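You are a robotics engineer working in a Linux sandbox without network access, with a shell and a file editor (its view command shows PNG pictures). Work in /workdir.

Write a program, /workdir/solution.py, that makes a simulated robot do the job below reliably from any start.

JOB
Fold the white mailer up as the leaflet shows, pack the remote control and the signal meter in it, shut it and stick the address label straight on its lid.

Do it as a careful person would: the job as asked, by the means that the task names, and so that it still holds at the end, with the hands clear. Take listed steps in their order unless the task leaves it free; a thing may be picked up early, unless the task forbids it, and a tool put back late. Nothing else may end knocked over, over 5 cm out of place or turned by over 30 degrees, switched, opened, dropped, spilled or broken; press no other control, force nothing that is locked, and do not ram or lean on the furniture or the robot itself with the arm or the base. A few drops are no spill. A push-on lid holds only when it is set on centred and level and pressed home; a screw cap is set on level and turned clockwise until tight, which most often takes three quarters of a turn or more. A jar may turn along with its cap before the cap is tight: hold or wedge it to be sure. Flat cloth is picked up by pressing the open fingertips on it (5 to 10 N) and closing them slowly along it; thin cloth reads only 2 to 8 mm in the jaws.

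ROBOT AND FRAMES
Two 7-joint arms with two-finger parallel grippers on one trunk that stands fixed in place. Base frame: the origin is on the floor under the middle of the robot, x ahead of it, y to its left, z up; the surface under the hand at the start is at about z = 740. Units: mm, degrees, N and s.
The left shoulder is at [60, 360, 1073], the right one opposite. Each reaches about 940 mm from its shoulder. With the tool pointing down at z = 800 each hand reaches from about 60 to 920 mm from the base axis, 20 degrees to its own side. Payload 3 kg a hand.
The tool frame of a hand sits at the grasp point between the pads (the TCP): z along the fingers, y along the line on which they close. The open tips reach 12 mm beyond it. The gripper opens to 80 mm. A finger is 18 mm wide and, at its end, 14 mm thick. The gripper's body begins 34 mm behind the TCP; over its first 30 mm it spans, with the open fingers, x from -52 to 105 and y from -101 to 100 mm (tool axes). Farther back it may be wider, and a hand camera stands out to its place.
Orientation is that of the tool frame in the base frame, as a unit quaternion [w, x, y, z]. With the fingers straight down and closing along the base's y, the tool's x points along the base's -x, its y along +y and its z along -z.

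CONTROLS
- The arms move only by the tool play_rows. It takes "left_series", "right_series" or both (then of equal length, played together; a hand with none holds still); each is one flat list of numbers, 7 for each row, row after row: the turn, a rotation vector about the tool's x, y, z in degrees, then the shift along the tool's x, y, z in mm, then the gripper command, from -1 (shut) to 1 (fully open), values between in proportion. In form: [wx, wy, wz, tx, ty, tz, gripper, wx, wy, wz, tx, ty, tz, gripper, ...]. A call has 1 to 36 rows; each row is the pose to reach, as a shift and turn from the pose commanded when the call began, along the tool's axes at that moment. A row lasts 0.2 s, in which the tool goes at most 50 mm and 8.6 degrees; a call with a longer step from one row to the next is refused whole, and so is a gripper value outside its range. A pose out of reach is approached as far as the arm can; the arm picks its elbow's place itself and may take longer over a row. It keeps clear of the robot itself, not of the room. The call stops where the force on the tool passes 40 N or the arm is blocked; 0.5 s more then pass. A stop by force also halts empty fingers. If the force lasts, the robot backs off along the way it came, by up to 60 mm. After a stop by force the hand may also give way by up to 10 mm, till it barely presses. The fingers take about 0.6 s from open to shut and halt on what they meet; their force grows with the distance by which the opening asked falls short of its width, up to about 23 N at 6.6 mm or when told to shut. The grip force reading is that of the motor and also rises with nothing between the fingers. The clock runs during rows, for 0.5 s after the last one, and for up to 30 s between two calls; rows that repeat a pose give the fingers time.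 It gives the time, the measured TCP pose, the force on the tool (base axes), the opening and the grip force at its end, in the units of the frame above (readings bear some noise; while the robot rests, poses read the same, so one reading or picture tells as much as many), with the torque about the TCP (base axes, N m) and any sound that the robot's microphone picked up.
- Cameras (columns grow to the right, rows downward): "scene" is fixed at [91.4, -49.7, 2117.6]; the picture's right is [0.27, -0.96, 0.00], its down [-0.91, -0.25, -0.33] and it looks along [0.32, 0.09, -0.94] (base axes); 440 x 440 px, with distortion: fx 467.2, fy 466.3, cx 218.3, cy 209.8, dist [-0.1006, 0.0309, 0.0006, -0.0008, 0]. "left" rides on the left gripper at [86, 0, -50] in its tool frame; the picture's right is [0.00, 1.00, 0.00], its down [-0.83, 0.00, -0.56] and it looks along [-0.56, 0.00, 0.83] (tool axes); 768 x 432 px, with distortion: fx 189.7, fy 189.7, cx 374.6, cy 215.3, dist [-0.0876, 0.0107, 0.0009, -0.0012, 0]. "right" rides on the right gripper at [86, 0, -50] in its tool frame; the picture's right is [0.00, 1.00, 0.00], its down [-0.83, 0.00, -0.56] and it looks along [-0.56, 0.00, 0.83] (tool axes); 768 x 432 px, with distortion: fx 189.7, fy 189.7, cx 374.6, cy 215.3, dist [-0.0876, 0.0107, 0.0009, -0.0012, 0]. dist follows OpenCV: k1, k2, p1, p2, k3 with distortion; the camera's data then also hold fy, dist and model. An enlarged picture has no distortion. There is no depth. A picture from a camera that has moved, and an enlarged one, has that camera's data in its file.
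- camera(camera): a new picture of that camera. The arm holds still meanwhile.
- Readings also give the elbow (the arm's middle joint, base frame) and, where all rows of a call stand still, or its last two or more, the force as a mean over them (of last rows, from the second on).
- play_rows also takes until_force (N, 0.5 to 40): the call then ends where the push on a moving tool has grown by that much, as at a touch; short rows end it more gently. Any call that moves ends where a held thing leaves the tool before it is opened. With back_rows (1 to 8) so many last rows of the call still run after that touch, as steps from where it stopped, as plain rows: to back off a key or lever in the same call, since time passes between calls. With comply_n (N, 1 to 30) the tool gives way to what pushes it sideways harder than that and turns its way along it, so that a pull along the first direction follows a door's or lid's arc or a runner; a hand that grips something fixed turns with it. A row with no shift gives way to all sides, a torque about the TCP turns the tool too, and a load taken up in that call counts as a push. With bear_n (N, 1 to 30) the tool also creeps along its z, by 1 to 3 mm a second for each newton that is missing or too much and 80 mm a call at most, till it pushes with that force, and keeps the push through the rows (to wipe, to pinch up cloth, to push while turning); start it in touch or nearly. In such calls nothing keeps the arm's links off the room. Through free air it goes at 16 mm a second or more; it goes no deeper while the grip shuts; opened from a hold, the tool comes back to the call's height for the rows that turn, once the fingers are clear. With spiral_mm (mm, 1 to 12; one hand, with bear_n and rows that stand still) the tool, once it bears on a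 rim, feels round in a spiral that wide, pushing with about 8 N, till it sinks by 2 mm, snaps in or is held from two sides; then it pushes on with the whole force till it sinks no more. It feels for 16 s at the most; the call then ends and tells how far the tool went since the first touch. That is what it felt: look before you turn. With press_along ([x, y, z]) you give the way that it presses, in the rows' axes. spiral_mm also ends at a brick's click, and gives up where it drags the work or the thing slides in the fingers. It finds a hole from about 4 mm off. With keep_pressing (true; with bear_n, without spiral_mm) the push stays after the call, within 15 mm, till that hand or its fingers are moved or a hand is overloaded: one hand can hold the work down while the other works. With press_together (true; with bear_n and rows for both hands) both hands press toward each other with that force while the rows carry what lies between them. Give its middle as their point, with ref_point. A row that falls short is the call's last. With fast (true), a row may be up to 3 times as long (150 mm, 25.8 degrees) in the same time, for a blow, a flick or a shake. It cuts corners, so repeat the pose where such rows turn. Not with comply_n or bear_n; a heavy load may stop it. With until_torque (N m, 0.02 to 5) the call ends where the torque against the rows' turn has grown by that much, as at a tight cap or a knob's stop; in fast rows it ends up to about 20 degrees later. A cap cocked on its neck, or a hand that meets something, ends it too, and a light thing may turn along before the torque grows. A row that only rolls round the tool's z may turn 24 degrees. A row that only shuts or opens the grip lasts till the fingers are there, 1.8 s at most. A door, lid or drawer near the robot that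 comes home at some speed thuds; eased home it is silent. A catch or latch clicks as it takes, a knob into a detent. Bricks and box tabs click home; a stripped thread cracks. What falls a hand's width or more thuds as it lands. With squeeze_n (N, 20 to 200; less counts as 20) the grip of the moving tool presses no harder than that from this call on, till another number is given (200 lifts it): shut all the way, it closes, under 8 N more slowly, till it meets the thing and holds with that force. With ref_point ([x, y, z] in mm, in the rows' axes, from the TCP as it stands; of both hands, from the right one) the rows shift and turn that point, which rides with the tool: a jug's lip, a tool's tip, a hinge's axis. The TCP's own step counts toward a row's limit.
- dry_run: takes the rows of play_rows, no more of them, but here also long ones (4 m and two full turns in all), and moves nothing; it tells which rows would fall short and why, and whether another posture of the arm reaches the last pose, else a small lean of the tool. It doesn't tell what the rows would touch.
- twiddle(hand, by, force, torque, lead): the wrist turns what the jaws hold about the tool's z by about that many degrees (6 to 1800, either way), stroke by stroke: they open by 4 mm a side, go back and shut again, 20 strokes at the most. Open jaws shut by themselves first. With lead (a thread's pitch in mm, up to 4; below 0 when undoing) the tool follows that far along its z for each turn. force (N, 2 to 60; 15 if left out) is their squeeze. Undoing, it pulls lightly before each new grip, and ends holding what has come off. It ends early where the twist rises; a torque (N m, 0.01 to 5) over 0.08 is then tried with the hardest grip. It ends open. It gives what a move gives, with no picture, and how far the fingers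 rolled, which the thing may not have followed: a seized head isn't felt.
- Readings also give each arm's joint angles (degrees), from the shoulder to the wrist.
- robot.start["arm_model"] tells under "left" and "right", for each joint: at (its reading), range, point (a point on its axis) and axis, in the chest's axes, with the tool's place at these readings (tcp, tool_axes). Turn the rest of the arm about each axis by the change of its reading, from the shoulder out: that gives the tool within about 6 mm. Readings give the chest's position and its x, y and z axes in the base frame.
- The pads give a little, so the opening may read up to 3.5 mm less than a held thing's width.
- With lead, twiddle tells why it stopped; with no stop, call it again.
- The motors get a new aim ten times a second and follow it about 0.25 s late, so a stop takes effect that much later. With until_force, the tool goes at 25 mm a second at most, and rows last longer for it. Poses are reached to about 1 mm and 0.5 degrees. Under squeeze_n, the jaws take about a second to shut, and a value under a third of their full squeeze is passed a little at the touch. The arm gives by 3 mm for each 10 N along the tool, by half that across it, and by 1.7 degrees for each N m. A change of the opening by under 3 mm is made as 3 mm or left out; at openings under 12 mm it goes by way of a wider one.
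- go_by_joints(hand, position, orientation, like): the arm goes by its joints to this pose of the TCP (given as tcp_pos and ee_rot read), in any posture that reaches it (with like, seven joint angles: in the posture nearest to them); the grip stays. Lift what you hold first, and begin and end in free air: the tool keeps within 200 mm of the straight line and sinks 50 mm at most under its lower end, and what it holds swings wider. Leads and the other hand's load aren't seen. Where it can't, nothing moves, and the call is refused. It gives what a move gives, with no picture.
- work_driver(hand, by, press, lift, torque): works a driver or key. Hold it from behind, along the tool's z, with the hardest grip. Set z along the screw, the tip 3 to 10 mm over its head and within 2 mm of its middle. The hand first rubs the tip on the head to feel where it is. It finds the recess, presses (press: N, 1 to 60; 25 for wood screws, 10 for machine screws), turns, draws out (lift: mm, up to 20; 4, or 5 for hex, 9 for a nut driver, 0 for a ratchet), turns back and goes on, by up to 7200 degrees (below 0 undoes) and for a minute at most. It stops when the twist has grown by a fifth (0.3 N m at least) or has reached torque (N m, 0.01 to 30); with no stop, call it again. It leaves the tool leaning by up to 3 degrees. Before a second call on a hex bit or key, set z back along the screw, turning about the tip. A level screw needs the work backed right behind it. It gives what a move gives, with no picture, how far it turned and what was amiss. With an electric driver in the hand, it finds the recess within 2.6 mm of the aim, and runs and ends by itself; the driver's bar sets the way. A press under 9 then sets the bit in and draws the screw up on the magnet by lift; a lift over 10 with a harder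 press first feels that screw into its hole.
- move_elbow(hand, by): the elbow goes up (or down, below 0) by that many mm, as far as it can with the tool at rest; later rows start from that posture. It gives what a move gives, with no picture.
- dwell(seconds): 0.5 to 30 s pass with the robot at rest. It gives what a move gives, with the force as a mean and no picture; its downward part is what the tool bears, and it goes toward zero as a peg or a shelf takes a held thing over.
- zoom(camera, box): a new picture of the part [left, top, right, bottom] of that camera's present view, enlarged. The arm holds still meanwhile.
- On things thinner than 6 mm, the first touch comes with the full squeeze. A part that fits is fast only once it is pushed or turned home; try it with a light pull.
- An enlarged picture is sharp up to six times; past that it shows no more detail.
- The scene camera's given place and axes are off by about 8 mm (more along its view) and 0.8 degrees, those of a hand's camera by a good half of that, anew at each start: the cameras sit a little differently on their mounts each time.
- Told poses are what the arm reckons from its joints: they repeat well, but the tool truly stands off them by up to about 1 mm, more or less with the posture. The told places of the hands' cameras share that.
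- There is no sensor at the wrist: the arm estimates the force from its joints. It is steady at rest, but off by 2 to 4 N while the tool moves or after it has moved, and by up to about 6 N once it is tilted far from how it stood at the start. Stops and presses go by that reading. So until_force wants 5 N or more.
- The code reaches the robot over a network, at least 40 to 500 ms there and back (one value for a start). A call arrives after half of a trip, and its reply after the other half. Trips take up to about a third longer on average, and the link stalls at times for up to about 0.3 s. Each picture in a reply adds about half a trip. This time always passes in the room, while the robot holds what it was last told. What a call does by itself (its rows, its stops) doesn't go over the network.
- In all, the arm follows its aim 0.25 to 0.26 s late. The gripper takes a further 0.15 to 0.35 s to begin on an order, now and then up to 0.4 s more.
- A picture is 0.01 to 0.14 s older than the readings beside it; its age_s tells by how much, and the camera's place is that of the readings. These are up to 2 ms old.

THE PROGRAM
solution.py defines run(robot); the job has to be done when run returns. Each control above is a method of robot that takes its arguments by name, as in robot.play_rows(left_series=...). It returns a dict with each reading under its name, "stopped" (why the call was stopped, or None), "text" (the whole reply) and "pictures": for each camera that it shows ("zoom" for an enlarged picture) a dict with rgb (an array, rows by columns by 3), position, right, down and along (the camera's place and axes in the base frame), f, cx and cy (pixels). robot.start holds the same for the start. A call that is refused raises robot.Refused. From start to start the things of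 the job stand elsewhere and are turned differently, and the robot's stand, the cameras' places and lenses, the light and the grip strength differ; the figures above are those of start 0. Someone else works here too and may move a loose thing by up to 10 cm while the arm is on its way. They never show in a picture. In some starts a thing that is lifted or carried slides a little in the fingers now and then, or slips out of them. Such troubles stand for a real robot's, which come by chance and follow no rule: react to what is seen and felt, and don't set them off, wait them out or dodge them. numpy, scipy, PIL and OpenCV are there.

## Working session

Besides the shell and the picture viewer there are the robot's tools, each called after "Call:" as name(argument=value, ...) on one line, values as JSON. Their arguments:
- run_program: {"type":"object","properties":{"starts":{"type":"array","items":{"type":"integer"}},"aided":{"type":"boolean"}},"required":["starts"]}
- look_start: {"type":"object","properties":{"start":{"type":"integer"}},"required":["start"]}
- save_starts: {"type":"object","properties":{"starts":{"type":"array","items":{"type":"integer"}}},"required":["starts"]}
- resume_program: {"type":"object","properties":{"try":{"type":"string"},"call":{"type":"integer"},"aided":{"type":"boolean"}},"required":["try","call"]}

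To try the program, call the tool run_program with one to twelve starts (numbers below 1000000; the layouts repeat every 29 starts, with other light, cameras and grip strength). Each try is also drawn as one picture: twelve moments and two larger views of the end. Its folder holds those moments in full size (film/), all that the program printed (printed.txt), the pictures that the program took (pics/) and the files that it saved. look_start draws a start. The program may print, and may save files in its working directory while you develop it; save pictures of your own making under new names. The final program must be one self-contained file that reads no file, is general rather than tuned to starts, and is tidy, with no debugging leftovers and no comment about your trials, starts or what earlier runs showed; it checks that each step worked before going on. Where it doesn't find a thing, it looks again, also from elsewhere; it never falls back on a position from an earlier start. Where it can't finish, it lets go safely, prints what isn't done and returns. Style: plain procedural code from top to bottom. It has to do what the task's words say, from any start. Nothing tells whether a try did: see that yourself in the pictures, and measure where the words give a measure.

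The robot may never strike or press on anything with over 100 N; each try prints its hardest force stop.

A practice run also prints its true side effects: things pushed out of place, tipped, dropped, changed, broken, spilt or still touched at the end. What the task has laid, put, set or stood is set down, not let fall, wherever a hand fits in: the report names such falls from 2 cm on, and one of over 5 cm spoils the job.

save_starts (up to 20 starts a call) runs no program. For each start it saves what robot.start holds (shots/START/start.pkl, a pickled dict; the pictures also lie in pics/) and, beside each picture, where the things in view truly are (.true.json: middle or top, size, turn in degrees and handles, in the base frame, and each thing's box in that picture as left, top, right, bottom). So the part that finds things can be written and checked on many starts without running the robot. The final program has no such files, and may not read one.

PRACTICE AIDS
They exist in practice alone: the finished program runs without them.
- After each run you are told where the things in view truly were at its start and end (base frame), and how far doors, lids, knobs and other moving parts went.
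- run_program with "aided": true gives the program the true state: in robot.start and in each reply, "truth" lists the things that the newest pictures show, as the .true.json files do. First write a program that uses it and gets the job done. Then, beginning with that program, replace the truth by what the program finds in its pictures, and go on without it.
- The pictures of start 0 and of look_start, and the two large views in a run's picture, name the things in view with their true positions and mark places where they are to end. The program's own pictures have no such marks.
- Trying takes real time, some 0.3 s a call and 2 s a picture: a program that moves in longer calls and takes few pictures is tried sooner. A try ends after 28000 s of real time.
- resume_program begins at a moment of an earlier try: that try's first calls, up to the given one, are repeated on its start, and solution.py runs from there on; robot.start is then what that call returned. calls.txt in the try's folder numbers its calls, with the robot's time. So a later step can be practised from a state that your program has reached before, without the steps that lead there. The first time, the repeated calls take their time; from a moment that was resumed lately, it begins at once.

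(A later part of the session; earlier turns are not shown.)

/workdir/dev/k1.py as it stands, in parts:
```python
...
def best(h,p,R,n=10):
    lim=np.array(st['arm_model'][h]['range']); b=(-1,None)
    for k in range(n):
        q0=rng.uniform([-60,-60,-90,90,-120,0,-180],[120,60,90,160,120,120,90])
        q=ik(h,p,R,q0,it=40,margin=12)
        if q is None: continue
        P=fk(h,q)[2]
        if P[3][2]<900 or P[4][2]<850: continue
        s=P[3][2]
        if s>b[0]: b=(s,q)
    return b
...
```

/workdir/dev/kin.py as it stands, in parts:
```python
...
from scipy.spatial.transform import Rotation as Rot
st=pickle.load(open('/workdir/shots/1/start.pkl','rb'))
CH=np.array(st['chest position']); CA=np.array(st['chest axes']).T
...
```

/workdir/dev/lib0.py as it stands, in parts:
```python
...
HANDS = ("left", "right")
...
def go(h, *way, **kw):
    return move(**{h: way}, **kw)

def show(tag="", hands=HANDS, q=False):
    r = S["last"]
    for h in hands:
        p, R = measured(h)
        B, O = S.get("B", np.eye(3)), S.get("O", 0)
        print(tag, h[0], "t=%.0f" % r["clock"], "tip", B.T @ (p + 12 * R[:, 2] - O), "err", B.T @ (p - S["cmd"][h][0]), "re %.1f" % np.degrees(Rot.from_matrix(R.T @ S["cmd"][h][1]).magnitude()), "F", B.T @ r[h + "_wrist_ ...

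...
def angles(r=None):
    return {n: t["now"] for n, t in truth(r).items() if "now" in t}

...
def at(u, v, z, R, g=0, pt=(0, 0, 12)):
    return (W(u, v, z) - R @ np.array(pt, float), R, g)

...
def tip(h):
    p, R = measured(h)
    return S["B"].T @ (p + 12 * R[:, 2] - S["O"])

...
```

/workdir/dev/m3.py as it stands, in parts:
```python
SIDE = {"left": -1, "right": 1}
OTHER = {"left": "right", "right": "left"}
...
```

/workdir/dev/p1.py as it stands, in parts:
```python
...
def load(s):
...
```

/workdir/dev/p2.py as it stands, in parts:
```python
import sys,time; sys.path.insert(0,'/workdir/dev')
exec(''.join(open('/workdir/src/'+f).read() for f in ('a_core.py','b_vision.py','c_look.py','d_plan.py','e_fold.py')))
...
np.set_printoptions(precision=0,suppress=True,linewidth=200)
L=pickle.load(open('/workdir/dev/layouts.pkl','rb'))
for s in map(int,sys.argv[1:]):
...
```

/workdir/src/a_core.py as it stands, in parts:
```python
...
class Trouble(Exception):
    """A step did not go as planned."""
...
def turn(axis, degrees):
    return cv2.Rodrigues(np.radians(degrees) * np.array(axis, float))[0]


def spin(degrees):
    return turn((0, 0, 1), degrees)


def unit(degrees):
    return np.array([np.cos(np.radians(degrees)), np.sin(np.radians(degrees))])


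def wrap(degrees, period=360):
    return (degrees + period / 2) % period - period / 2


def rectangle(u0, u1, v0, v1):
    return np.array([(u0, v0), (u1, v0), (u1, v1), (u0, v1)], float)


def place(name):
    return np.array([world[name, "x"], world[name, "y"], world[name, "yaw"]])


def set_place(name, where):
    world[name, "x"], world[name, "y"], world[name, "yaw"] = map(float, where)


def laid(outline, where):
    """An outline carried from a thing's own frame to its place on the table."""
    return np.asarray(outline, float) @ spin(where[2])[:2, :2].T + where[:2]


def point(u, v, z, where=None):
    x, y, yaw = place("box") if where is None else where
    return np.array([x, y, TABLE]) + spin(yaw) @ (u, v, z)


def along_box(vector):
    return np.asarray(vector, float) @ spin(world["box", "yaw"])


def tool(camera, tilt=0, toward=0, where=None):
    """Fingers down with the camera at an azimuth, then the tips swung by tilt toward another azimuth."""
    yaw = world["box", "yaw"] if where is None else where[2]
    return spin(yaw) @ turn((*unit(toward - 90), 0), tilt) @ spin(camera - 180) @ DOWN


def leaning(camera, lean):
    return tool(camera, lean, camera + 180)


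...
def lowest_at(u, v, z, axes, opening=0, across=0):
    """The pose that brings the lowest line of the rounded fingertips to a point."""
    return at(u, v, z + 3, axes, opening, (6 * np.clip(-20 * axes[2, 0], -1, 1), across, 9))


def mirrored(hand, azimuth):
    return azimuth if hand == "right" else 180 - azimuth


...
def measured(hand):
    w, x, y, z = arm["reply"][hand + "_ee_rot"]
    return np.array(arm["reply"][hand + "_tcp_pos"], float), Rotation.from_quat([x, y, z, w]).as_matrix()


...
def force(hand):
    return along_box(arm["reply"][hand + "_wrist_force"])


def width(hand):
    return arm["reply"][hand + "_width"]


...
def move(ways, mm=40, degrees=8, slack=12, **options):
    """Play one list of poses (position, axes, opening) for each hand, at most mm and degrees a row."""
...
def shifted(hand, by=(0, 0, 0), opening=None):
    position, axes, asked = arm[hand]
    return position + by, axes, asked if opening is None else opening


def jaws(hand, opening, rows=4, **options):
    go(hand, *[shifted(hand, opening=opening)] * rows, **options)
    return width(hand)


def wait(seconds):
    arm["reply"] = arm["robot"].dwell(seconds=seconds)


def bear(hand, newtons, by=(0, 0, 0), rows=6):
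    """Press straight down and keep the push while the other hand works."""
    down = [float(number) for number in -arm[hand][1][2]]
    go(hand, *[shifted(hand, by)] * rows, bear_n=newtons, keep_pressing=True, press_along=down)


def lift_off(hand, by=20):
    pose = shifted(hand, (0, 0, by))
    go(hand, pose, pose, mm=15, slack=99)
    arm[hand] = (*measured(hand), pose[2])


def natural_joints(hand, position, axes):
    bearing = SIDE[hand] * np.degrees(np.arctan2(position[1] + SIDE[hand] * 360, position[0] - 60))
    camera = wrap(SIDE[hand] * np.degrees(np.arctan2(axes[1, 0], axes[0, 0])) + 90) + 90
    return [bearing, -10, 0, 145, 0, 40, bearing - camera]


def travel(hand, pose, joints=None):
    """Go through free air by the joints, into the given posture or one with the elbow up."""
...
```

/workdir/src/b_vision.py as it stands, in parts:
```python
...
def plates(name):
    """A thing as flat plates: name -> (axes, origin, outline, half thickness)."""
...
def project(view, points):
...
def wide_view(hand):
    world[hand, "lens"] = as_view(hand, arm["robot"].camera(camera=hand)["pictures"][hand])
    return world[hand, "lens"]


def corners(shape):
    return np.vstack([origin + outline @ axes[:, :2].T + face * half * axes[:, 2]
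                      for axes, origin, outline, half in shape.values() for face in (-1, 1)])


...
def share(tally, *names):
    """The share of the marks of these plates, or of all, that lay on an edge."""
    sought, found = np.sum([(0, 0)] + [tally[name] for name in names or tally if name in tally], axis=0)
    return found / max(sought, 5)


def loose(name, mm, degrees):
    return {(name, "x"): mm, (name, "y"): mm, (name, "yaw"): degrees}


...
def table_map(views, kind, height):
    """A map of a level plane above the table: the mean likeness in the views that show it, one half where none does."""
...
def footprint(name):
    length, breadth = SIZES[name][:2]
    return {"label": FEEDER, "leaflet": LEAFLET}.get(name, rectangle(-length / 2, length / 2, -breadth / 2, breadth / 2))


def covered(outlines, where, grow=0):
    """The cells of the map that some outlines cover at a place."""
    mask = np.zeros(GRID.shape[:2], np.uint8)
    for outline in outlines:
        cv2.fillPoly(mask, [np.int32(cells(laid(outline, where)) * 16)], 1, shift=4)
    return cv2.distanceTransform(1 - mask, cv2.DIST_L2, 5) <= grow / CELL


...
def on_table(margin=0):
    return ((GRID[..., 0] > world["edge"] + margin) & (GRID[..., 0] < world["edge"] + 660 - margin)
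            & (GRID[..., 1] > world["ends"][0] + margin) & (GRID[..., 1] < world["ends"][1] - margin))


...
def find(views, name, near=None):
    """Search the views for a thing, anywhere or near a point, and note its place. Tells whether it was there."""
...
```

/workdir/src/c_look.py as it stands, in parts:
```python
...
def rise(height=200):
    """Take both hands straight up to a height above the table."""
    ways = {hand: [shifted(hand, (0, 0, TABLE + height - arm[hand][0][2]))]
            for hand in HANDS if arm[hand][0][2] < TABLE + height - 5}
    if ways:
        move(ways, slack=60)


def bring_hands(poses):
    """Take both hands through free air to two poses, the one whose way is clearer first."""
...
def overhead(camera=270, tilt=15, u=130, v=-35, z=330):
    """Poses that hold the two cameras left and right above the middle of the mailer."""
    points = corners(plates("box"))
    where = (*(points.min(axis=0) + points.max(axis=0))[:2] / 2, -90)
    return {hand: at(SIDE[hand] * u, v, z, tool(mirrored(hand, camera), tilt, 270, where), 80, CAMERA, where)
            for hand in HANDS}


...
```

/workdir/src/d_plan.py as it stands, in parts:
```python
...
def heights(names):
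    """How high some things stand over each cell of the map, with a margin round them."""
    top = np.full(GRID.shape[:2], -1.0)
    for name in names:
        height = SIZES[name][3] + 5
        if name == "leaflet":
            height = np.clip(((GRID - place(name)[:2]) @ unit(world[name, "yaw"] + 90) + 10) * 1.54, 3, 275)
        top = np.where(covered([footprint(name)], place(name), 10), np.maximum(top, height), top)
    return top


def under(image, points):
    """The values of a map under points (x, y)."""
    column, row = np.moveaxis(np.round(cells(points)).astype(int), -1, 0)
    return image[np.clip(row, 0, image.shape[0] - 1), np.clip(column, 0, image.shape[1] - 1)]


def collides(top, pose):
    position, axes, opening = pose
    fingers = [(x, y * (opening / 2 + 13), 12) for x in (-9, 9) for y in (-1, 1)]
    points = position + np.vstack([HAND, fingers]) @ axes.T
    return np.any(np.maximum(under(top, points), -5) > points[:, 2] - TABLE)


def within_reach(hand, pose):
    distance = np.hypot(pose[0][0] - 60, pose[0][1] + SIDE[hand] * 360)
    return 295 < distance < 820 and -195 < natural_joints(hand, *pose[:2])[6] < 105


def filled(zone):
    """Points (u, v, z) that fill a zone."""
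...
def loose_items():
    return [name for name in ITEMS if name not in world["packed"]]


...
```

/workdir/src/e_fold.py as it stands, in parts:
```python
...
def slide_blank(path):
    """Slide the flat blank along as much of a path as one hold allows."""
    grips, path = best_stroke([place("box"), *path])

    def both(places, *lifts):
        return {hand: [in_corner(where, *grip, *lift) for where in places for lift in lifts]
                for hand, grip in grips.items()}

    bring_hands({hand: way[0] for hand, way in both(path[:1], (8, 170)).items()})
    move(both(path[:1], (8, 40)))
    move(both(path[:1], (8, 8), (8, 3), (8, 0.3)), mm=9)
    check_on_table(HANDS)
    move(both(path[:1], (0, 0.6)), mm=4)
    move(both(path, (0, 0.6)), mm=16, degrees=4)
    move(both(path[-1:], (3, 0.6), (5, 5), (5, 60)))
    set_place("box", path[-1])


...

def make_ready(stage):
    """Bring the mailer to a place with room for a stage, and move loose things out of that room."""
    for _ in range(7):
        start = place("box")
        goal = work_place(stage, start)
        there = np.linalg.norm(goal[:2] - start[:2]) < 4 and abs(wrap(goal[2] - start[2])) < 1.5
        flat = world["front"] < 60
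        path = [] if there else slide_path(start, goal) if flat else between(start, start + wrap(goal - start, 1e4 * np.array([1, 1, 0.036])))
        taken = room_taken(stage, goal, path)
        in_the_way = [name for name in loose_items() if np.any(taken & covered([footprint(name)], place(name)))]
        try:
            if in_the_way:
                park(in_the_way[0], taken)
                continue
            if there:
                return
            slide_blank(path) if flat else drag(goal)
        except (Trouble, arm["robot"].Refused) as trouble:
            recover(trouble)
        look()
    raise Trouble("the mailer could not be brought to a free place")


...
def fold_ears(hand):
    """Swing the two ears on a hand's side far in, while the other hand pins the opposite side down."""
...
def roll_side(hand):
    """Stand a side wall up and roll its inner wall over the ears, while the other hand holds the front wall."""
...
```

```bash
cd /workdir; cat > src/f_pack.py <<'E'


# ---------------------------------------------------------------- the remote control and the meter

def item_grip(where, camera, z, opening=0, roll=0):
    return at(0, 0, z, tool(camera, roll, 90, where), opening, where=where)


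def outward_camera(hand, where):
    """Of an item's two ends, the azimuth of the one that points to a hand's own side."""
    return 0 if SIDE[hand] * np.sin(np.radians(where[2])) < 0 else 180


def pick_up(hand, name):
    """Take an item from the table by its long sides. Gives the side of it on which the camera is."""
    breadth = SIZES[name][1]
    poses = overhead()
    poses[OTHER[hand]] = at(-SIDE[hand] * 250, -35, 330, tool(270, 15, 270), 80, CAMERA)
    poses[hand] = item_grip(place(name), outward_camera(hand, place(name)), 200, 80)
    bring_hands(poses)
    if relocate(hand, name) == np.inf:
        search_for(name)
    for _ in range(4):
        camera = outward_camera(hand, place(name))
        top = heights(("box", "label", "leaflet"))
        if collides(top, item_grip(place(name), camera, 6, breadth + 24)):
            camera = 180 - camera
        if Rotation.from_matrix(arm[hand][1].T @ tool(camera, where=place(name))).magnitude() > 1:
            rise()
            travel(hand, item_grip(place(name), camera, 200, 80))
        go(hand, item_grip(place(name), camera, 75, 80), mm=25)
        moved = relocate(hand, name)
        if moved < 12:
            break
        if moved == np.inf:
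            search_for(name)
    else:
        raise Trouble(f"the {name} does not lie still")
    camera = min((0, 180), key=lambda side: np.linalg.norm(tool(side, where=place(name)) - arm[hand][1]))
    go(hand, item_grip(place(name), camera, 32, breadth + 22), mm=12)
    if not go(hand, item_grip(place(name), camera, 6, breadth + 22), mm=5, until_force=9):
        raise Trouble(f"a finger came down on something by the {name}")
    if abs(jaws(hand, 0, 6) - breadth) > 4:
        raise Trouble(f"the {name} was not between the fingers")
    arm["holding"] = (hand, place(name), camera)
    carry(hand, name, item_grip(place(name), camera, 40))
    return camera


def carry(hand, name, *way):
    go(hand, *way, mm=20, degrees=6)
    if abs(width(hand) - SIZES[name][1]) > 6:
        arm["holding"] = None
        raise Trouble(f"the {name} slipped out of the fingers")


def set_down(hand, where, camera):
    go(hand, item_grip(where, camera, 40), mm=20, degrees=6)
    go(hand, item_grip(where, camera, 5), mm=5, until_force=7)
    arm["holding"] = None
    jaws(hand, width(hand) + 16)
    go(hand, shifted(hand, (0, 0, 60)), mm=20)


def search_for(name):
    """Look over the whole table for a thing that is not where it was."""
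    rise()
    for x in (420, 560):
        where = (x, 30, -90)
        bring_hands({hand: at(SIDE[hand] * 280, 0, 400, tool(270, 15, 270, where), 80, CAMERA, where) for hand in HANDS})
        if find([wide_view(hand) for hand in HANDS], name):
            return
    raise Trouble(f"the {name} was not found")


def park(name, taken):
    """Lay an item down on the nearest free part of the table."""
    hand = "left" if world[name, "y"] > world["box", "y"] else "right"
    camera = pick_up(hand, name)
    start = place(name)
    things = ["label", "leaflet", *(other for other in loose_items() if other != name)]
    busy = taken | (heights(["box", *things]) > 0) | ~on_table(15) | (abs(GRID[..., 1]) < 310)
    room = cv2.distanceTransform(np.uint8(~busy), cv2.DIST_L2, 5) * CELL
    top, outline = heights(["box", *things]), rim(footprint(name), 10)[0][:, :2]
    options = []
    for middle in GRID[::4, ::4][room[::4, ::4] > 30]:
        for swing in (0, 45, -45, 90, -90):
            where = np.array([*middle, start[2] + swing])
            gap = under(room, laid(outline, where)).min()
            options.append((np.linalg.norm(middle - start[:2]) + abs(swing) / 2 + 12 * max(0, 40 - gap), *where))
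    for _, *where in sorted(options):
        pose = item_grip(where, camera, 6, 80)
        if within_reach(hand, pose) and not collides(top, pose):
            carry(hand, name, item_grip(start, camera, 130), item_grip(where, camera, 130))
            set_down(hand, where, camera)
            set_place(name, where)
            return
    raise Trouble(f"there is no free place for the {name}")


def pack(name):
    """Lower an item lengthwise into the box, till it or the palm is just short of touching."""
    hand = "left" if world[name, "y"] > world["box", "y"] else "right"
    camera, where = pick_up(hand, name), place("box")
    inside = mirrored(hand, 0)
    z = 26 if world["packed"] else 19.5
    carry(hand, name, item_grip(place(name), camera, 135))
    if abs(natural_joints(hand, *arm[hand][:2])[6] - natural_joints(hand, *item_grip(where, inside, 135)[:2])[6]) > 120:
        travel(hand, item_grip(where, inside, 150))
    carry(hand, name, item_grip(where, inside, 135, roll=4), item_grip(where, inside, 80, roll=4))
    go(hand, item_grip(where, inside, z, roll=4), mm=5, until_force=8)
    if tip(hand)[2] > z + 14:
        raise Trouble(f"the {name} caught on the rim")
    arm["holding"] = None
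    jaws(hand, SIZES[name][1] + 7)
    go(hand, shifted(hand, (0, 0, 110)), mm=15)


def lies_inside(name):
    views = [close_view(hand, "box") for hand in HANDS]
    kind = "dark" if name == "remote" else "yellow"
    seen = table_map(views, kind, 35 if world["packed"] else 19)[covered([rectangle(-80, 80, -42, 42)], place("box"))]
    return np.sum(seen) * CELL ** 2 > 0.25 * SIZES[name][0] * SIZES[name][1]


# ---------------------------------------------------------------- the lid

def on_lid(swing, radius, tuck=0, further=0, above=1.5):
    """(v, z) by the outside of the lid, or further on by the tuck flap. The swing is 0 laid back and 180 shut."""
    return (52.5, 60.5) + radius * unit(swing) + further * unit(swing + tuck) + above * unit(swing + tuck - 90)


def swing_lid():
    """Take the lid far over with a finger from the left, so that it stays about upright."""
    pusher, holder = leaning(180, 57), leaning(270, 28)

    def behind(swing, u=None):
        u = np.interp(swing, (30, 70), (-75, -69)) if u is None else u
        if swing > 90:
            return at(u, *(on_lid(swing, 61.5) + (13, 7.5)), pusher)
        return at(u, *(on_lid(swing, 90) + (13, -10.7 - max((u + 85) / 1.54, 6.5))), pusher)

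    start = np.clip(world["back"] + world["lid"], 0, 60)
    bring_hands({"left": at(-190, 120, 170, leaning(180, 30)), "right": at(0, -51.5, 170, holder, 60)})
    move({"left": [behind(start, -110)], "right": [at(0, -51.5, 80, holder, 60)]}, mm=20)
    go("right", at(0, -51.5, 59, holder, 60), mm=5)
    bear("right", 18)
    go("left", *[behind(swing) for swing in np.linspace(start, 102, 26)], mm=9)
    wait(3)
    lift_off("right", 10)
    go("right", at(25, -125, 100, holder), mm=20)
    go("left", *[behind(swing) for swing in np.linspace(102, 150, 14)], mm=10)
    wait(4)
    go("left", *[behind(swing) for swing in np.linspace(150, 76, 14)], behind(76, -130),
       at(-200, 60, 200, leaning(180, 30)), mm=20)
    world["back"], world["lid"] = 88.0, 12.0


def tuck_in():
    """Astride lid and tuck flap, fold the flap in and press the lid home; the left hand backs the box."""
    def pushing(swing, roll, opening, radius=80, up=0):
        axes = tool(0, roll, 90)
        return at(0, *(on_lid(swing, radius) + (0, up)), axes, opening,
                  (0, np.sign(along_box(axes[:, 1])[1]) * opening / 2, 12))

    def squeezing(swing, tuck):
        lid, flap = on_lid(swing, 80), on_lid(swing, 99.6, tuck, 27)
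        roll = np.degrees(np.arctan2(*(lid - flap)[::-1]))
        return at(0, *(lid + flap) / 2, tool(0, roll, 90), np.linalg.norm(lid - flap))

    def fence(v, z):
        return at(0, v + 3, z, leaning(90, 45), 80, (-6, 0, 9))

    start = min(world["back"] + world["lid"] - 8, 136)
    aside = at(-190, 100, 170, leaning(135, 35), 80)
    bring_hands({"left": aside, "right": at(20, 0, 240, tool(0), 80)})
    go("right", pushing(start, -8, 80, 85, 70))
    go("right", *[pushing(swing, np.interp(swing, (90, 144), (-8, 5)), 80, np.interp(swing, (90, 144), (85, 80)))
                  for swing in np.linspace(start, 144, 16)], mm=9, degrees=5)
    go("left", fence(110, 110), fence(70, 35))
    go("left", fence(53.3, 35), mm=6)
    go("right", *[squeezing(144, tuck) for tuck in np.linspace(min(72, world["tuck"]), 114, 11)], *[squeezing(144, 114)] * 4,
       *[squeezing(swing, 114) for swing in np.linspace(144, 157, 8)], mm=6, degrees=5)
    roll = np.degrees(np.arcsin(along_box(arm["right"][1][:, 2])[1]))
    go("right", *[pushing(swing, np.interp(swing, (157, 178), (roll, -3)), np.interp(swing, (157, 166), (28, 34)))
                  for swing in np.linspace(157, 187, 30)], mm=6, degrees=5, slack=20)
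    wait(2)
    go("right", pushing(170, -3, 34), at(0, -40, 200, tool(0), 34), mm=10)
    go("left", fence(70, 35), fence(110, 110), aside)
    world["back"], world["lid"], world["tuck"] = 90.0, 90.0, 90.0
E
cat > src/g_label.py <<'E'


# ---------------------------------------------------------------- the label

LABEL_U = 22  # the leaflet shows the label this far to the right of the lid's middle


def forward(hand, joints):
    """The pose of the tool, and a point on each joint's axis and its direction, at some joint angles."""
    start = arm["robot"].start
    model = start["arm_model"][hand]
    axes, origin = np.array(start["chest axes"]).T, np.array(start["chest position"], float)
    pivots, directions = [], []
    for pivot, direction, angle in zip(model["point"], model["axis"], joints - np.array(model["at"])):
        pivots.append(origin + axes @ pivot)
        directions.append(axes @ direction)
        axes = axes @ turn(direction, angle)
        origin = pivots[-1] - axes @ pivot
    return origin + axes @ model["tcp"], axes @ np.array(model["tool_axes"]).T, np.array(pivots), np.array(directions)


def solve_joints(hand, pose, joints):
    """Joint angles near the given ones that reach a pose well inside their ranges, or None."""
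    low, high = np.array(arm["robot"].start["arm_model"][hand]["range"]).T + [[9], [-9]]
    for _ in range(40):
        position, axes, pivots, directions = forward(hand, joints)
        error = np.append((pose[0] - position) / 300, cv2.Rodrigues(pose[1] @ axes.T)[0])
        if abs(error).max() < 0.004:
            return joints
        slopes = np.hstack([np.cross(directions, position - pivots) / 300, directions]).T
        for _ in range(2):
            step = np.degrees(slopes.T @ np.linalg.solve(slopes @ slopes.T + 0.003 * np.eye(6), error))
            slopes[:, ((joints <= low) & (step < 0)) | ((joints >= high) & (step > 0))] = 0
        joints = np.clip(joints + step * min(1, 25 / (abs(step).max() + 1e-9)), low, high)
    return None


def posture_for(hand, poses):
    """The posture at the first of some poses from which the arm passes them all most easily, and that ease."""
    low, high = np.array(arm["robot"].start["arm_model"][hand]["range"]).T
    best = (-np.inf, None)
    for wrist in (-110, -50, 50, 110):
        for roll in (-135, 45):
            path = [np.array([natural_joints(hand, *poses[0][:2])[0], 20, 0, 135, wrist, 50, roll], float)]
            for pose in poses:
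                path.append(None if path[-1] is None else solve_joints(hand, pose, path[-1]))
            if path[-1] is None:
                continue
            path = np.array(path[1:])
            pivots = np.array([forward(hand, joints)[2] for joints in path])
            ease = min(30, (path - low).min() * 1.5, (high - path).min() * 1.5, abs(path[:, 5]).min(),
                       45 - abs(np.diff(path, axis=0)).max(), (pivots[:, 3, 2].min() - 1080) / 4,
                       (pivots[:, 4:, 0].min() - 170) / 2, (pivots[:, 4:, 2].min() - TABLE - 120) / 2)
            if ease > best[0]:
                best = (ease, path[0])
    return best


def label_grip(where, grip, u, v, z, opening=0):
    """Jaws above and below the end of a label, which slopes down from them along v; the hand is skewed in its plane."""
    slope, skew, flip = grip
    axes = spin(where[2]) @ turn((1, 0, 0), -slope) @ spin(skew) @ np.array([(-flip, 0, 0), (0, 0, 1), (0, flip, 0)])
    return at(u, v, z, axes, opening, where=where)


def peel_poses(grip):
    """Above the feeder, round the label's free end, shut on it, and peeled off."""
    slope = grip[0]

    def by_bar(back, up, opening=0):
        v, z = (-22, 77) + back * unit(180 - slope) + up * unit(90 - slope)
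        return label_grip(place("label"), grip, 0, v, z, opening)

    return ([by_bar(90, 60, 44), by_bar(40, 0, 44), by_bar(1, 0, 44)],
            [by_bar(back, 0, opening) for back, opening in ((1, 36), (1, 30), (2, 24), (2, 18), (3, 12), (4, 6), (4, 0))],
            [by_bar(14, 3), by_bar(25, 12), by_bar(40, 34), by_bar(90, 70)])


def laying_poses(grip, u=LABEL_U, length=65):
    """Far edge on the lid, then down in an arc round that edge."""
    arc = [(41, 61) + (length - 0.5) * unit(180 - angle) for angle in range(grip[0] + 8, 19, -3)]
    return [label_grip(place("box"), grip, u, v, z) for v, z in [arc[0] + (0, 70), *arc, (42.5 - length, 73.5)]]


def choose_label_grip():
    """The hand, grip and two postures that suit both the feeder and the lid."""
    top = heights(("box", "leaflet"))
    best = (-np.inf, None)
    for hand in ("right", "left"):
        for slope, skew in ((36, 0), (38, -15), (38, 15), (41, -30), (41, 30), (45, 0), (45, -45), (45, 45), (54, 0)):
            penalty = abs(skew) / 8 + (slope - 36) / 2 + 4 * (hand == "left")
            for flip in (1, -1):
                grip = (slope, skew, flip)
                near, _, away = peel_poses(grip)
                if 30 - penalty <= best[0] or any(collides(top, pose) for pose in near):
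                    continue
                ease, taking = posture_for(hand, near + away[2:])
                if ease - penalty <= best[0]:
                    continue
                lay = laying_poses(grip)
                ease_too, laying = posture_for(hand, [lay[0], lay[1], lay[-1], label_grip(place("box"), grip, LABEL_U, -75, 78)])
                if min(ease, ease_too) - penalty > best[0]:
                    best = (min(ease, ease_too) - penalty, (hand, grip, taking, laying))
    if best[1] is None:
        raise Trouble("the label is out of reach")
    return best[1]


def measure_label():
    poses = overhead()
    poses["left"] = at(-300, -35, 330, tool(270, 15, 270), 80, CAMERA)
    for _ in range(3):
        where = (*place("label")[:2], -90)
        poses["right"] = at(0, -10, 270, tool(270, 15, 270, where), 80, CAMERA, where)
        bring_hands(poses)
        moved = relocate("right", "label")
        if moved < 20:
            return
        if moved == np.inf:
            search_for("label")
    raise Trouble("the label was not found")


def take_label():
    measure_label()
    hand, grip, taking, laying = choose_label_grip()
    near, shut, away = peel_poses(grip)
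    other = OTHER[hand]
    where = (480, SIDE[hand] * 470, -90)
    travel(other, at(0, 0, 330, tool(270, where=where), 80, where=where))
    travel(hand, near[0], taking)
    go(hand, *near[:2], mm=20)
    go(hand, near[2], mm=6)
    go(hand, *shut, *shut[-1:] * 4)
    go(hand, *away[:3], mm=4)
    go(hand, away[3], mm=15)
    return hand, grip, laying


def label_in_hand(hand, grip):
    """See from the other hand how the label lies in the jaws: its skew, its offset sideways and its free length."""
    other = OTHER[hand]
    where = (*point(SIDE[hand] * 170, 0, 0)[:2], world["box", "yaw"])
    go(hand, label_grip(where, grip, 0, -10, 150))
    axes = spin(where[2]) @ turn((1, 0, 0), -grip[0] - 4)
    jaws_at = point(0, -10, 150, where)
    middle = jaws_at + 23 * axes[:, 1]
    set_place("label", (*middle[:2], where[2]))
    world["label", "rise"], world["label", "roll"] = middle[2] - TABLE - 75, -grip[0] - 4.0
    travel(other, at(-SIDE[hand] * 20, 130, 270, tool(mirrored(other, 45), where=where), 80, CAMERA, where))
    tally = fit_edges([close_view(other, "label")], "label", {**loose("label", 6, 4), ("label", "roll"): 2})
    if share(tally) < 0.4:
        return None
    middle = point(0, 0, 75 + world["label", "rise"], place("label"))
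    offset = (middle - jaws_at) @ axes
    return grip[1] - wrap(world["label", "yaw"] - where[2]) * unit(grip[0])[0], offset[0], 42 + offset[1]


def lay_label(hand, grip, laying):
    """Lay the far end on the lid, pin it with the other hand, and draw the finger out from under the near end."""
    other, box = OTHER[hand], place("box")
    travel(hand, laying_poses(grip)[0], laying)
    held = label_in_hand(hand, grip)
    if held is None:
        raise Trouble("the label is not in the fingers")
    skew, sideways, length = held
    grip, u = (grip[0], skew, grip[2]), LABEL_U - sideways
    presser = leaning(90, 35)
    travel(other, lowest_at(LABEL_U + SIDE[other] * 60, 100, 170, presser, 20))
    go(other, lowest_at(LABEL_U, 70, 120, presser, 20))
    poses = laying_poses(grip, u, length)
    go(hand, poses[0])
    go(hand, poses[1], mm=12)
    go(hand, *poses[2:], mm=4)
    go(other, lowest_at(LABEL_U, 31, 75, presser, 20), mm=12)
    go(other, lowest_at(LABEL_U, 31, 57, presser, 20), mm=3)
    go(hand, *[label_grip(box, grip, u, 42.5 - length + part / 4, 73.5 + part / 3, part) for part in (4, 8, 12, 12)])
    go(hand, label_grip(box, grip, u, -72, 77.5, 12), mm=2)
    go(hand, label_grip(box, grip, SIDE[hand] * 120, -90, 170, 12), mm=20)
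    go(other, lowest_at(LABEL_U, 31, 75, presser, 20), mm=6)


def press_label():
    """Dab the label down from its far end to its near end."""
    bring_hands({"left": overhead(u=300)["left"], "right": at(LABEL_U, 30, 170, tool(270), 30)})
    go("right", at(LABEL_U, 30, 75, tool(270), 30), mm=25)
    for v in (32, 16, 0, -16, -32):
        way = []
        for opening in (30, 0):
            way += [at(LABEL_U, v, z, tool(270), opening) for z in (66, 66, 66, 61, 58, 56.5, 56.5, 60, 66)]
        go("right", *way, mm=12)
    go("right", at(LABEL_U, -32, 150, tool(270), 0), mm=20)


def label_is_on():
    """Whether the label's print shows where it belongs on the lid."""
    spots = point(0, 0, 0) + filled([(rectangle(LABEL_U - 24, LABEL_U + 24, -36, 36), 61)]) @ spin(world["box", "yaw"]).T
    view = close_view("right", "box")
    low, high = np.int32(project(view, spots).min(axis=0)), np.int32(project(view, spots).max(axis=0))
    patch = view["tones"][low[1]:high[1], low[0]:high[0], 1]
    return np.mean(patch < 0.7 * np.percentile(patch, 80)) > 0.04
E
cat > src/h_run.py <<'E'


# ---------------------------------------------------------------- the job

def recover(trouble):
    """Let go of whatever is held without dropping it, and take both hands up."""
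    print("Trouble:", trouble)
    try:
        if arm["holding"]:
            hand, where, camera = arm["holding"]
            go(hand, shifted(hand, (0, 0, TABLE + 150 - arm[hand][0][2])), item_grip(where, camera, 135), mm=20)
            set_down(hand, where, camera)
        for hand in HANDS:
            arm[hand] = (*measured(hand), min(80, width(hand) + 10))
        move({hand: [shifted(hand, (0, 0, 2))] * 4 for hand in HANDS}, slack=99)
        move({hand: [shifted(hand, (0, 0, max(0, TABLE + 200 - arm[hand][0][2])))] for hand in HANDS}, mm=15, slack=99)
    except (Trouble, arm["robot"].Refused) as more:
        print("Trouble:", more)
    arm["holding"] = None
    for hand in HANDS:
        arm[hand] = (*measured(hand), arm[hand][2])


def achieve(what, step, done, stage=None, **hinges):
    """Do a step and look at the result, up to three times."""
    for _ in range(3):
        if stage:
            make_ready(stage)
        try:
            step()
        except (Trouble, arm["robot"].Refused) as trouble:
            recover(trouble)
        look(**hinges)
        if done():
            return
    raise Trouble(what + " failed")


def fold_box():
    swings = np.arange(0, 130, 6)
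    achieve("raising the front wall", raise_front_wall, lambda: world["front"] > 72, "flaps", front=swings)
    achieve("creasing the tuck flap", crease_tuck, lambda: world["tuck"] > 45, "flaps", tuck=swings)
    achieve("creasing the wings", crease_wings, lambda: min(world["left wing"], world["right wing"]) > 70, "flaps",
            left_wing=swings, right_wing=swings)
    achieve("raising the back wall", raise_back_wall, lambda: world["back"] > 68, "ears", back=swings, lid=swings - 114)
    for hand in ("right", "left"):
        ears = [hand + " back ear", hand + " front ear"]
        achieve("folding the ears in", lambda: fold_ears(hand), lambda: min(world[ear] for ear in ears) > 65, "ears",
                **dict.fromkeys(ears, swings))
    for hand in ("right", "left"):
        parts = [f"{hand} {part}" for part in ("outer", "top", "inner")]
        achieve("rolling a side wall", lambda: roll_side(hand), lambda: world[parts[0]] > 82, hand,
                **dict.fromkeys(parts, swings[:16]))


def fill_box():
    for name in ITEMS:
        achieve("packing the " + name, lambda: pack(name), lambda: lies_inside(name))
        world["packed"].append(name)


def shut_box():
    swings = np.arange(-90, 97, 6)
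    achieve("swinging the lid up", swing_lid, lambda: world["back"] + world["lid"] > 80, "lid", lid=swings)
    achieve("shutting the lid", tuck_in, lambda: world["back"] + world["lid"] > 174, lid=swings, tuck=np.arange(30, 120, 6))


def label_box():
    lay_label(*take_label())
    look()
    achieve("sticking the label on", press_label, label_is_on)


def run(robot):
    arm.update(robot=robot, reply=robot.start, clicks=0, holding=None)
    arm.update({hand: (*measured(hand), 80) for hand in HANDS})
    world.update({(hand, k): 0.0 for hand in HANDS for k in range(6)}, packed=[], **dict.fromkeys(PANELS, 0.0))
    set_place("box", (0, 0, 0))
    parts = [("finding the things", survey), ("folding the mailer", fold_box), ("packing it", fill_box),
             ("shutting it", shut_box), ("labelling it", label_box)]
    while parts:
        try:
            parts[0][1]()
        except (Trouble, robot.Refused) as trouble:
            recover(trouble)
            print("Not done:", ", ".join(name for name, _ in parts))
            return
        parts.pop(0)
    print("The mailer is folded, packed, shut and labelled.")
E
python3 - <<'E'
p='/workdir/src/d_plan.py'; s=open(p).read()
s=s.replace('''    for name in names:
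        height = SIZES[name][3] + 5
''','''    for name in names:
        if name == "box":
            for panel, plate in plates("box").items():
                points = corners({panel: plate})
                hull = cv2.convexHull(np.float32(points[:, :2]))[:, 0]
                top = np.where(covered([hull], (0, 0, 0), 6), np.maximum(top, points[:, 2].max() - TABLE + 1), top)
            continue
        height = SIZES[name][3] + 5
''')
s=s.replace("return 295 < distance < 820","return 270 < distance < 820")
open(p,'w').write(s)
E
cat > dev/fake.py <<'E'
"""Kinematic stand-in for the robot: checks reach, joint limits and arm-arm distance for every layout."""
import sys,time,pickle,traceback; sys.path.insert(0,'/workdir/dev')
import glob
exec(compile(''.join(open(f).read() for f in sorted(glob.glob('/workdir/src/[a-h]_*.py'))),'sol','exec'))
np.set_printoptions(precision=0,suppress=True,linewidth=200)
ST=pickle.load(open('/workdir/shots/1/start.pkl','rb'))
def seg(a,b,n=6): return np.linspace(a,b,n)
class Fake:
    Refused=RuntimeError
    def __init__(s):
        s.start=ST; s.q={h:np.array(ST[h+'_joint angles'],float) for h in HANDS}; s.w={h:80 for h in HANDS}; s.notes={}; s.t=0
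    def note(s,kind,val):
        fr=[f.name for f in traceback.extract_stack() if f.filename=='sol' and f.name not in('go','move','<lambda>','achieve','fold_box','run','fill_box','shut_box','label_box','jaws','travel','bring_hands','bear','rise')]
        k=(fr[0] if fr[0]!='make_ready' or len(fr)<2 else fr[1])+':'+kind; s.notes[k]=max(s.notes.get(k,0),round(val))
    def track(s,h,p,R,q,it=12):
        low,high=np.array(ST['arm_model'][h]['range']).T
        for i in range(it):
            p1,R1,P,A=forward(h,q); e=np.append((p-p1)/300,cv2.Rodrigues(R@R1.T)[0])
            if abs(e).max()<0.002 and i: break
            J=np.hstack([np.cross(A,p1-P)/300,A]).T
            for _ in range(2):
                d=np.degrees(J.T@np.linalg.solve(J@J.T+0.001*np.eye(6),e)); J[:,((q<=low)&(d<0))|((q>=high)&(d>0))]=0
            q=np.clip(q+d*min(1,15/(abs(d).max()+1e-9)),low,high)
        p1,R1,P,A=forward(h,q); return q,np.linalg.norm(p1-p)+100*np.linalg.norm(cv2.Rodrigues(R@R1.T)[0])
    def body(s,h):
        p,R,P,A=forward(h,s.q[h])
        pts=np.vstack([seg(P[1],P[3]),seg(P[3],P[4],8),seg(P[4],P[6],3),seg(P[6],p-110*R[:,2],2),p+seg((0,-72,-66),(0,72,-66))@R.T,p+np.array([(86,0,-62),(0,0,0)])@R.T])
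        return pts,np.array([65]*6+[55]*8+[55]*3+[45]*2+[33]*6+[20,10])
    def check(s):
        (a,ra),(b,rb)=s.body('left'),s.body('right')
        d=(np.linalg.norm(a[:,None]-b,axis=2)-ra[:,None]-rb).min()
        if d<15: s.note('arms',15-d)
        for pts,r in((a,ra),(b,rb)):
            d=(under(s.top,pts[:-8])+TABLE-pts[:-8,2]+r[:-8]*0.7).max()
            if d>0: s.note('link',d)
    def reply(s):
        r={'stopped':None}
        for h in HANDS:
            p,R=s.pose[h]; x,y,z,w=Rotation.from_matrix(R).as_quat()
            r.update({h+'_tcp_pos':p,h+'_ee_rot':[w,x,y,z],h+'_width':s.w[h],h+'_wrist_force':[0,0,0],h+'_joint angles':s.q[h]})
        return r
    def play_rows(s,**kw):
        base=dict(s.pose); rows={h:np.reshape(kw[h+'_series'],(-1,7)) for h in HANDS if h+'_series' in kw}
        for k in range(len(next(iter(rows.values())))):
            for h,r in rows.items():
                p,R=base[h]; s.pose[h]=(p+R@r[k,3:6],R@turn(r[k,:3],1)); s.w[h]=max((r[k,6]+1)*40,s.held)
                q,e=s.track(h,*s.pose[h],s.q[h]); s.q[h]=q
                if e>3: s.note('reach'+h[0],e)
                if collides(s.top,(*s.pose[h],s.w[h])) and not s.free: s.note('hit'+h[0],1)
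            if k%2==0: s.check()
            s.t+=0.2
        s.t+=0.8
        return s.reply()
    def go_by_joints(s,hand,position,orientation,like):
        w,x,y,z=orientation; s.pose[hand]=(np.array(position),Rotation.from_quat([x,y,z,w]).as_matrix())
        s.q[hand],e=s.track(hand,*s.pose[hand],np.array(like),60); s.t+=2
        if e>3: s.note('go'+hand[0],e)
        s.check(); return s.reply()
    def dwell(s,seconds): s.t+=seconds; return s.reply()
L=pickle.load(open('/workdir/dev/layouts.pkl','rb'))
def look(**k): bring_hands(overhead()); return {}
def relocate(h,n): fake.held=SIZES[n][1] if n!='label' else 0; fake.free=n=='label'; return 0
def lies_inside(n): fake.held=3; return True
def label_is_on(): return True
def close_view(*a): return None
def fit_edges(*a): return {'label':(9,9)}
def recover(t): fake.notes['TROUBLE '+str(t)]=1; rise()
def survey(): 
    world.update(L[layout]); world['packed']=[]; world['edge']=world['leaflet','x']-465; fake.top=heights(('label','leaflet'))
    for poses in (overhead(), overhead(0, 0, 250, 0, 260), overhead(90, 0, 130, 130, 290), overhead(z=270)): move({hand: [pose] for hand, pose in poses.items()})
_c=choose_label_grip
def choose_label_grip():
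    t=time.time(); r=_c(); fake.notes[f'{r[0]} {r[1]}']=round(time.time()-t); return r
_p=park
def park(n,t): _p(n,t); fake.notes['park '+n]=place(n); fake.held=3
for layout in map(int,sys.argv[1:]):
    fake=Fake(); world.clear(); arm['reply']=ST; fake.pose={h:measured(h) for h in HANDS}; fake.held=3; fake.free=False
    run(fake); print(layout,'t=%.0f'%fake.t,' '.join(f'{k}={v}' for k,v in fake.notes.items()),flush=True)
E
(python3 dev/fake.py $(seq 0 2 28) > /tmp/f0.txt 2>&1 & python3 dev/fake.py $(seq 1 2 27) > /tmp/f1.txt 2>&1; wait); cat /tmp/f0.txt /tmp/f1.txt | grep -v "^The mailer is" | cut -c1-400
```

```text
Traceback (most recent call last):
  File "/workdir/dev/fake.py", line 78, in <module>
    run(fake); print(layout,'t=%.0f'%fake.t,' '.join(f'{k}={v}' for k,v in fake.notes.items()),flush=True)
    ~~~^^^^^^
  File "sol", line 1627, in run
  File "/workdir/dev/fake.py", line 70, in survey
    for poses in (overhead(), overhead(0, 0, 250, 0, 260), overhead(90, 0, 130, 130, 290), overhead(z=270)): move({hand: [pose] for hand, pose in poses.items()})
                                                                                                             ~~~~^^^^^^^^^^^^^^^^^^^^^^^^^^^^^^^^^^^^^^^^^^^^^^^^
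  File "sol", line 140, in move
  File "/workdir/dev/fake.py", line 48, in play_rows
    if e>3: s.note('reach'+h[0],e)
            ~~~~~~^^^^^^^^^^^^^^^^
  File "/workdir/dev/fake.py", line 14, in note
    k=(fr[0] if fr[0]!='make_ready' or len(fr)<2 else fr[1])+':'+kind; s.notes[k]=max(s.notes.get(k,0),round(val))
                ~~^^^
IndexError: list index out of range
Traceback (most recent call last):
  File "/workdir/dev/fake.py", line 78, in <module>
    run(fake); print(layout,'t=%.0f'%fake.t,' '.join(f'{k}={v}' for k,v in fake.notes.items()),flush=True)
    ~~~^^^^^^
  File "sol", line 1627, in run
  File "/workdir/dev/fake.py", line 70, in survey
    for poses in (overhead(), overhead(0, 0, 250, 0, 260), overhead(90, 0, 130, 130, 290), overhead(z=270)): move({hand: [pose] for hand, pose in poses.items()})
                                                                                                             ~~~~^^^^^^^^^^^^^^^^^^^^^^^^^^^^^^^^^^^^^^^^^^^^^^^^
  File "sol", line 140, in move
  File "/workdir/dev/fake.py", line 48, in play_rows
    if e>3: s.note('reach'+h[0],e)
            ~~~~~~^^^^^^^^^^^^^^^^
  File "/workdir/dev/fake.py", line 14, in note
    k=(fr[0] if fr[0]!='make_ready' or len(fr)<2 else fr[1])+':'+kind; s.notes[k]=max(s.notes.get(k,0),round(val))
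                ~~^^^
IndexError: list index out of range
```

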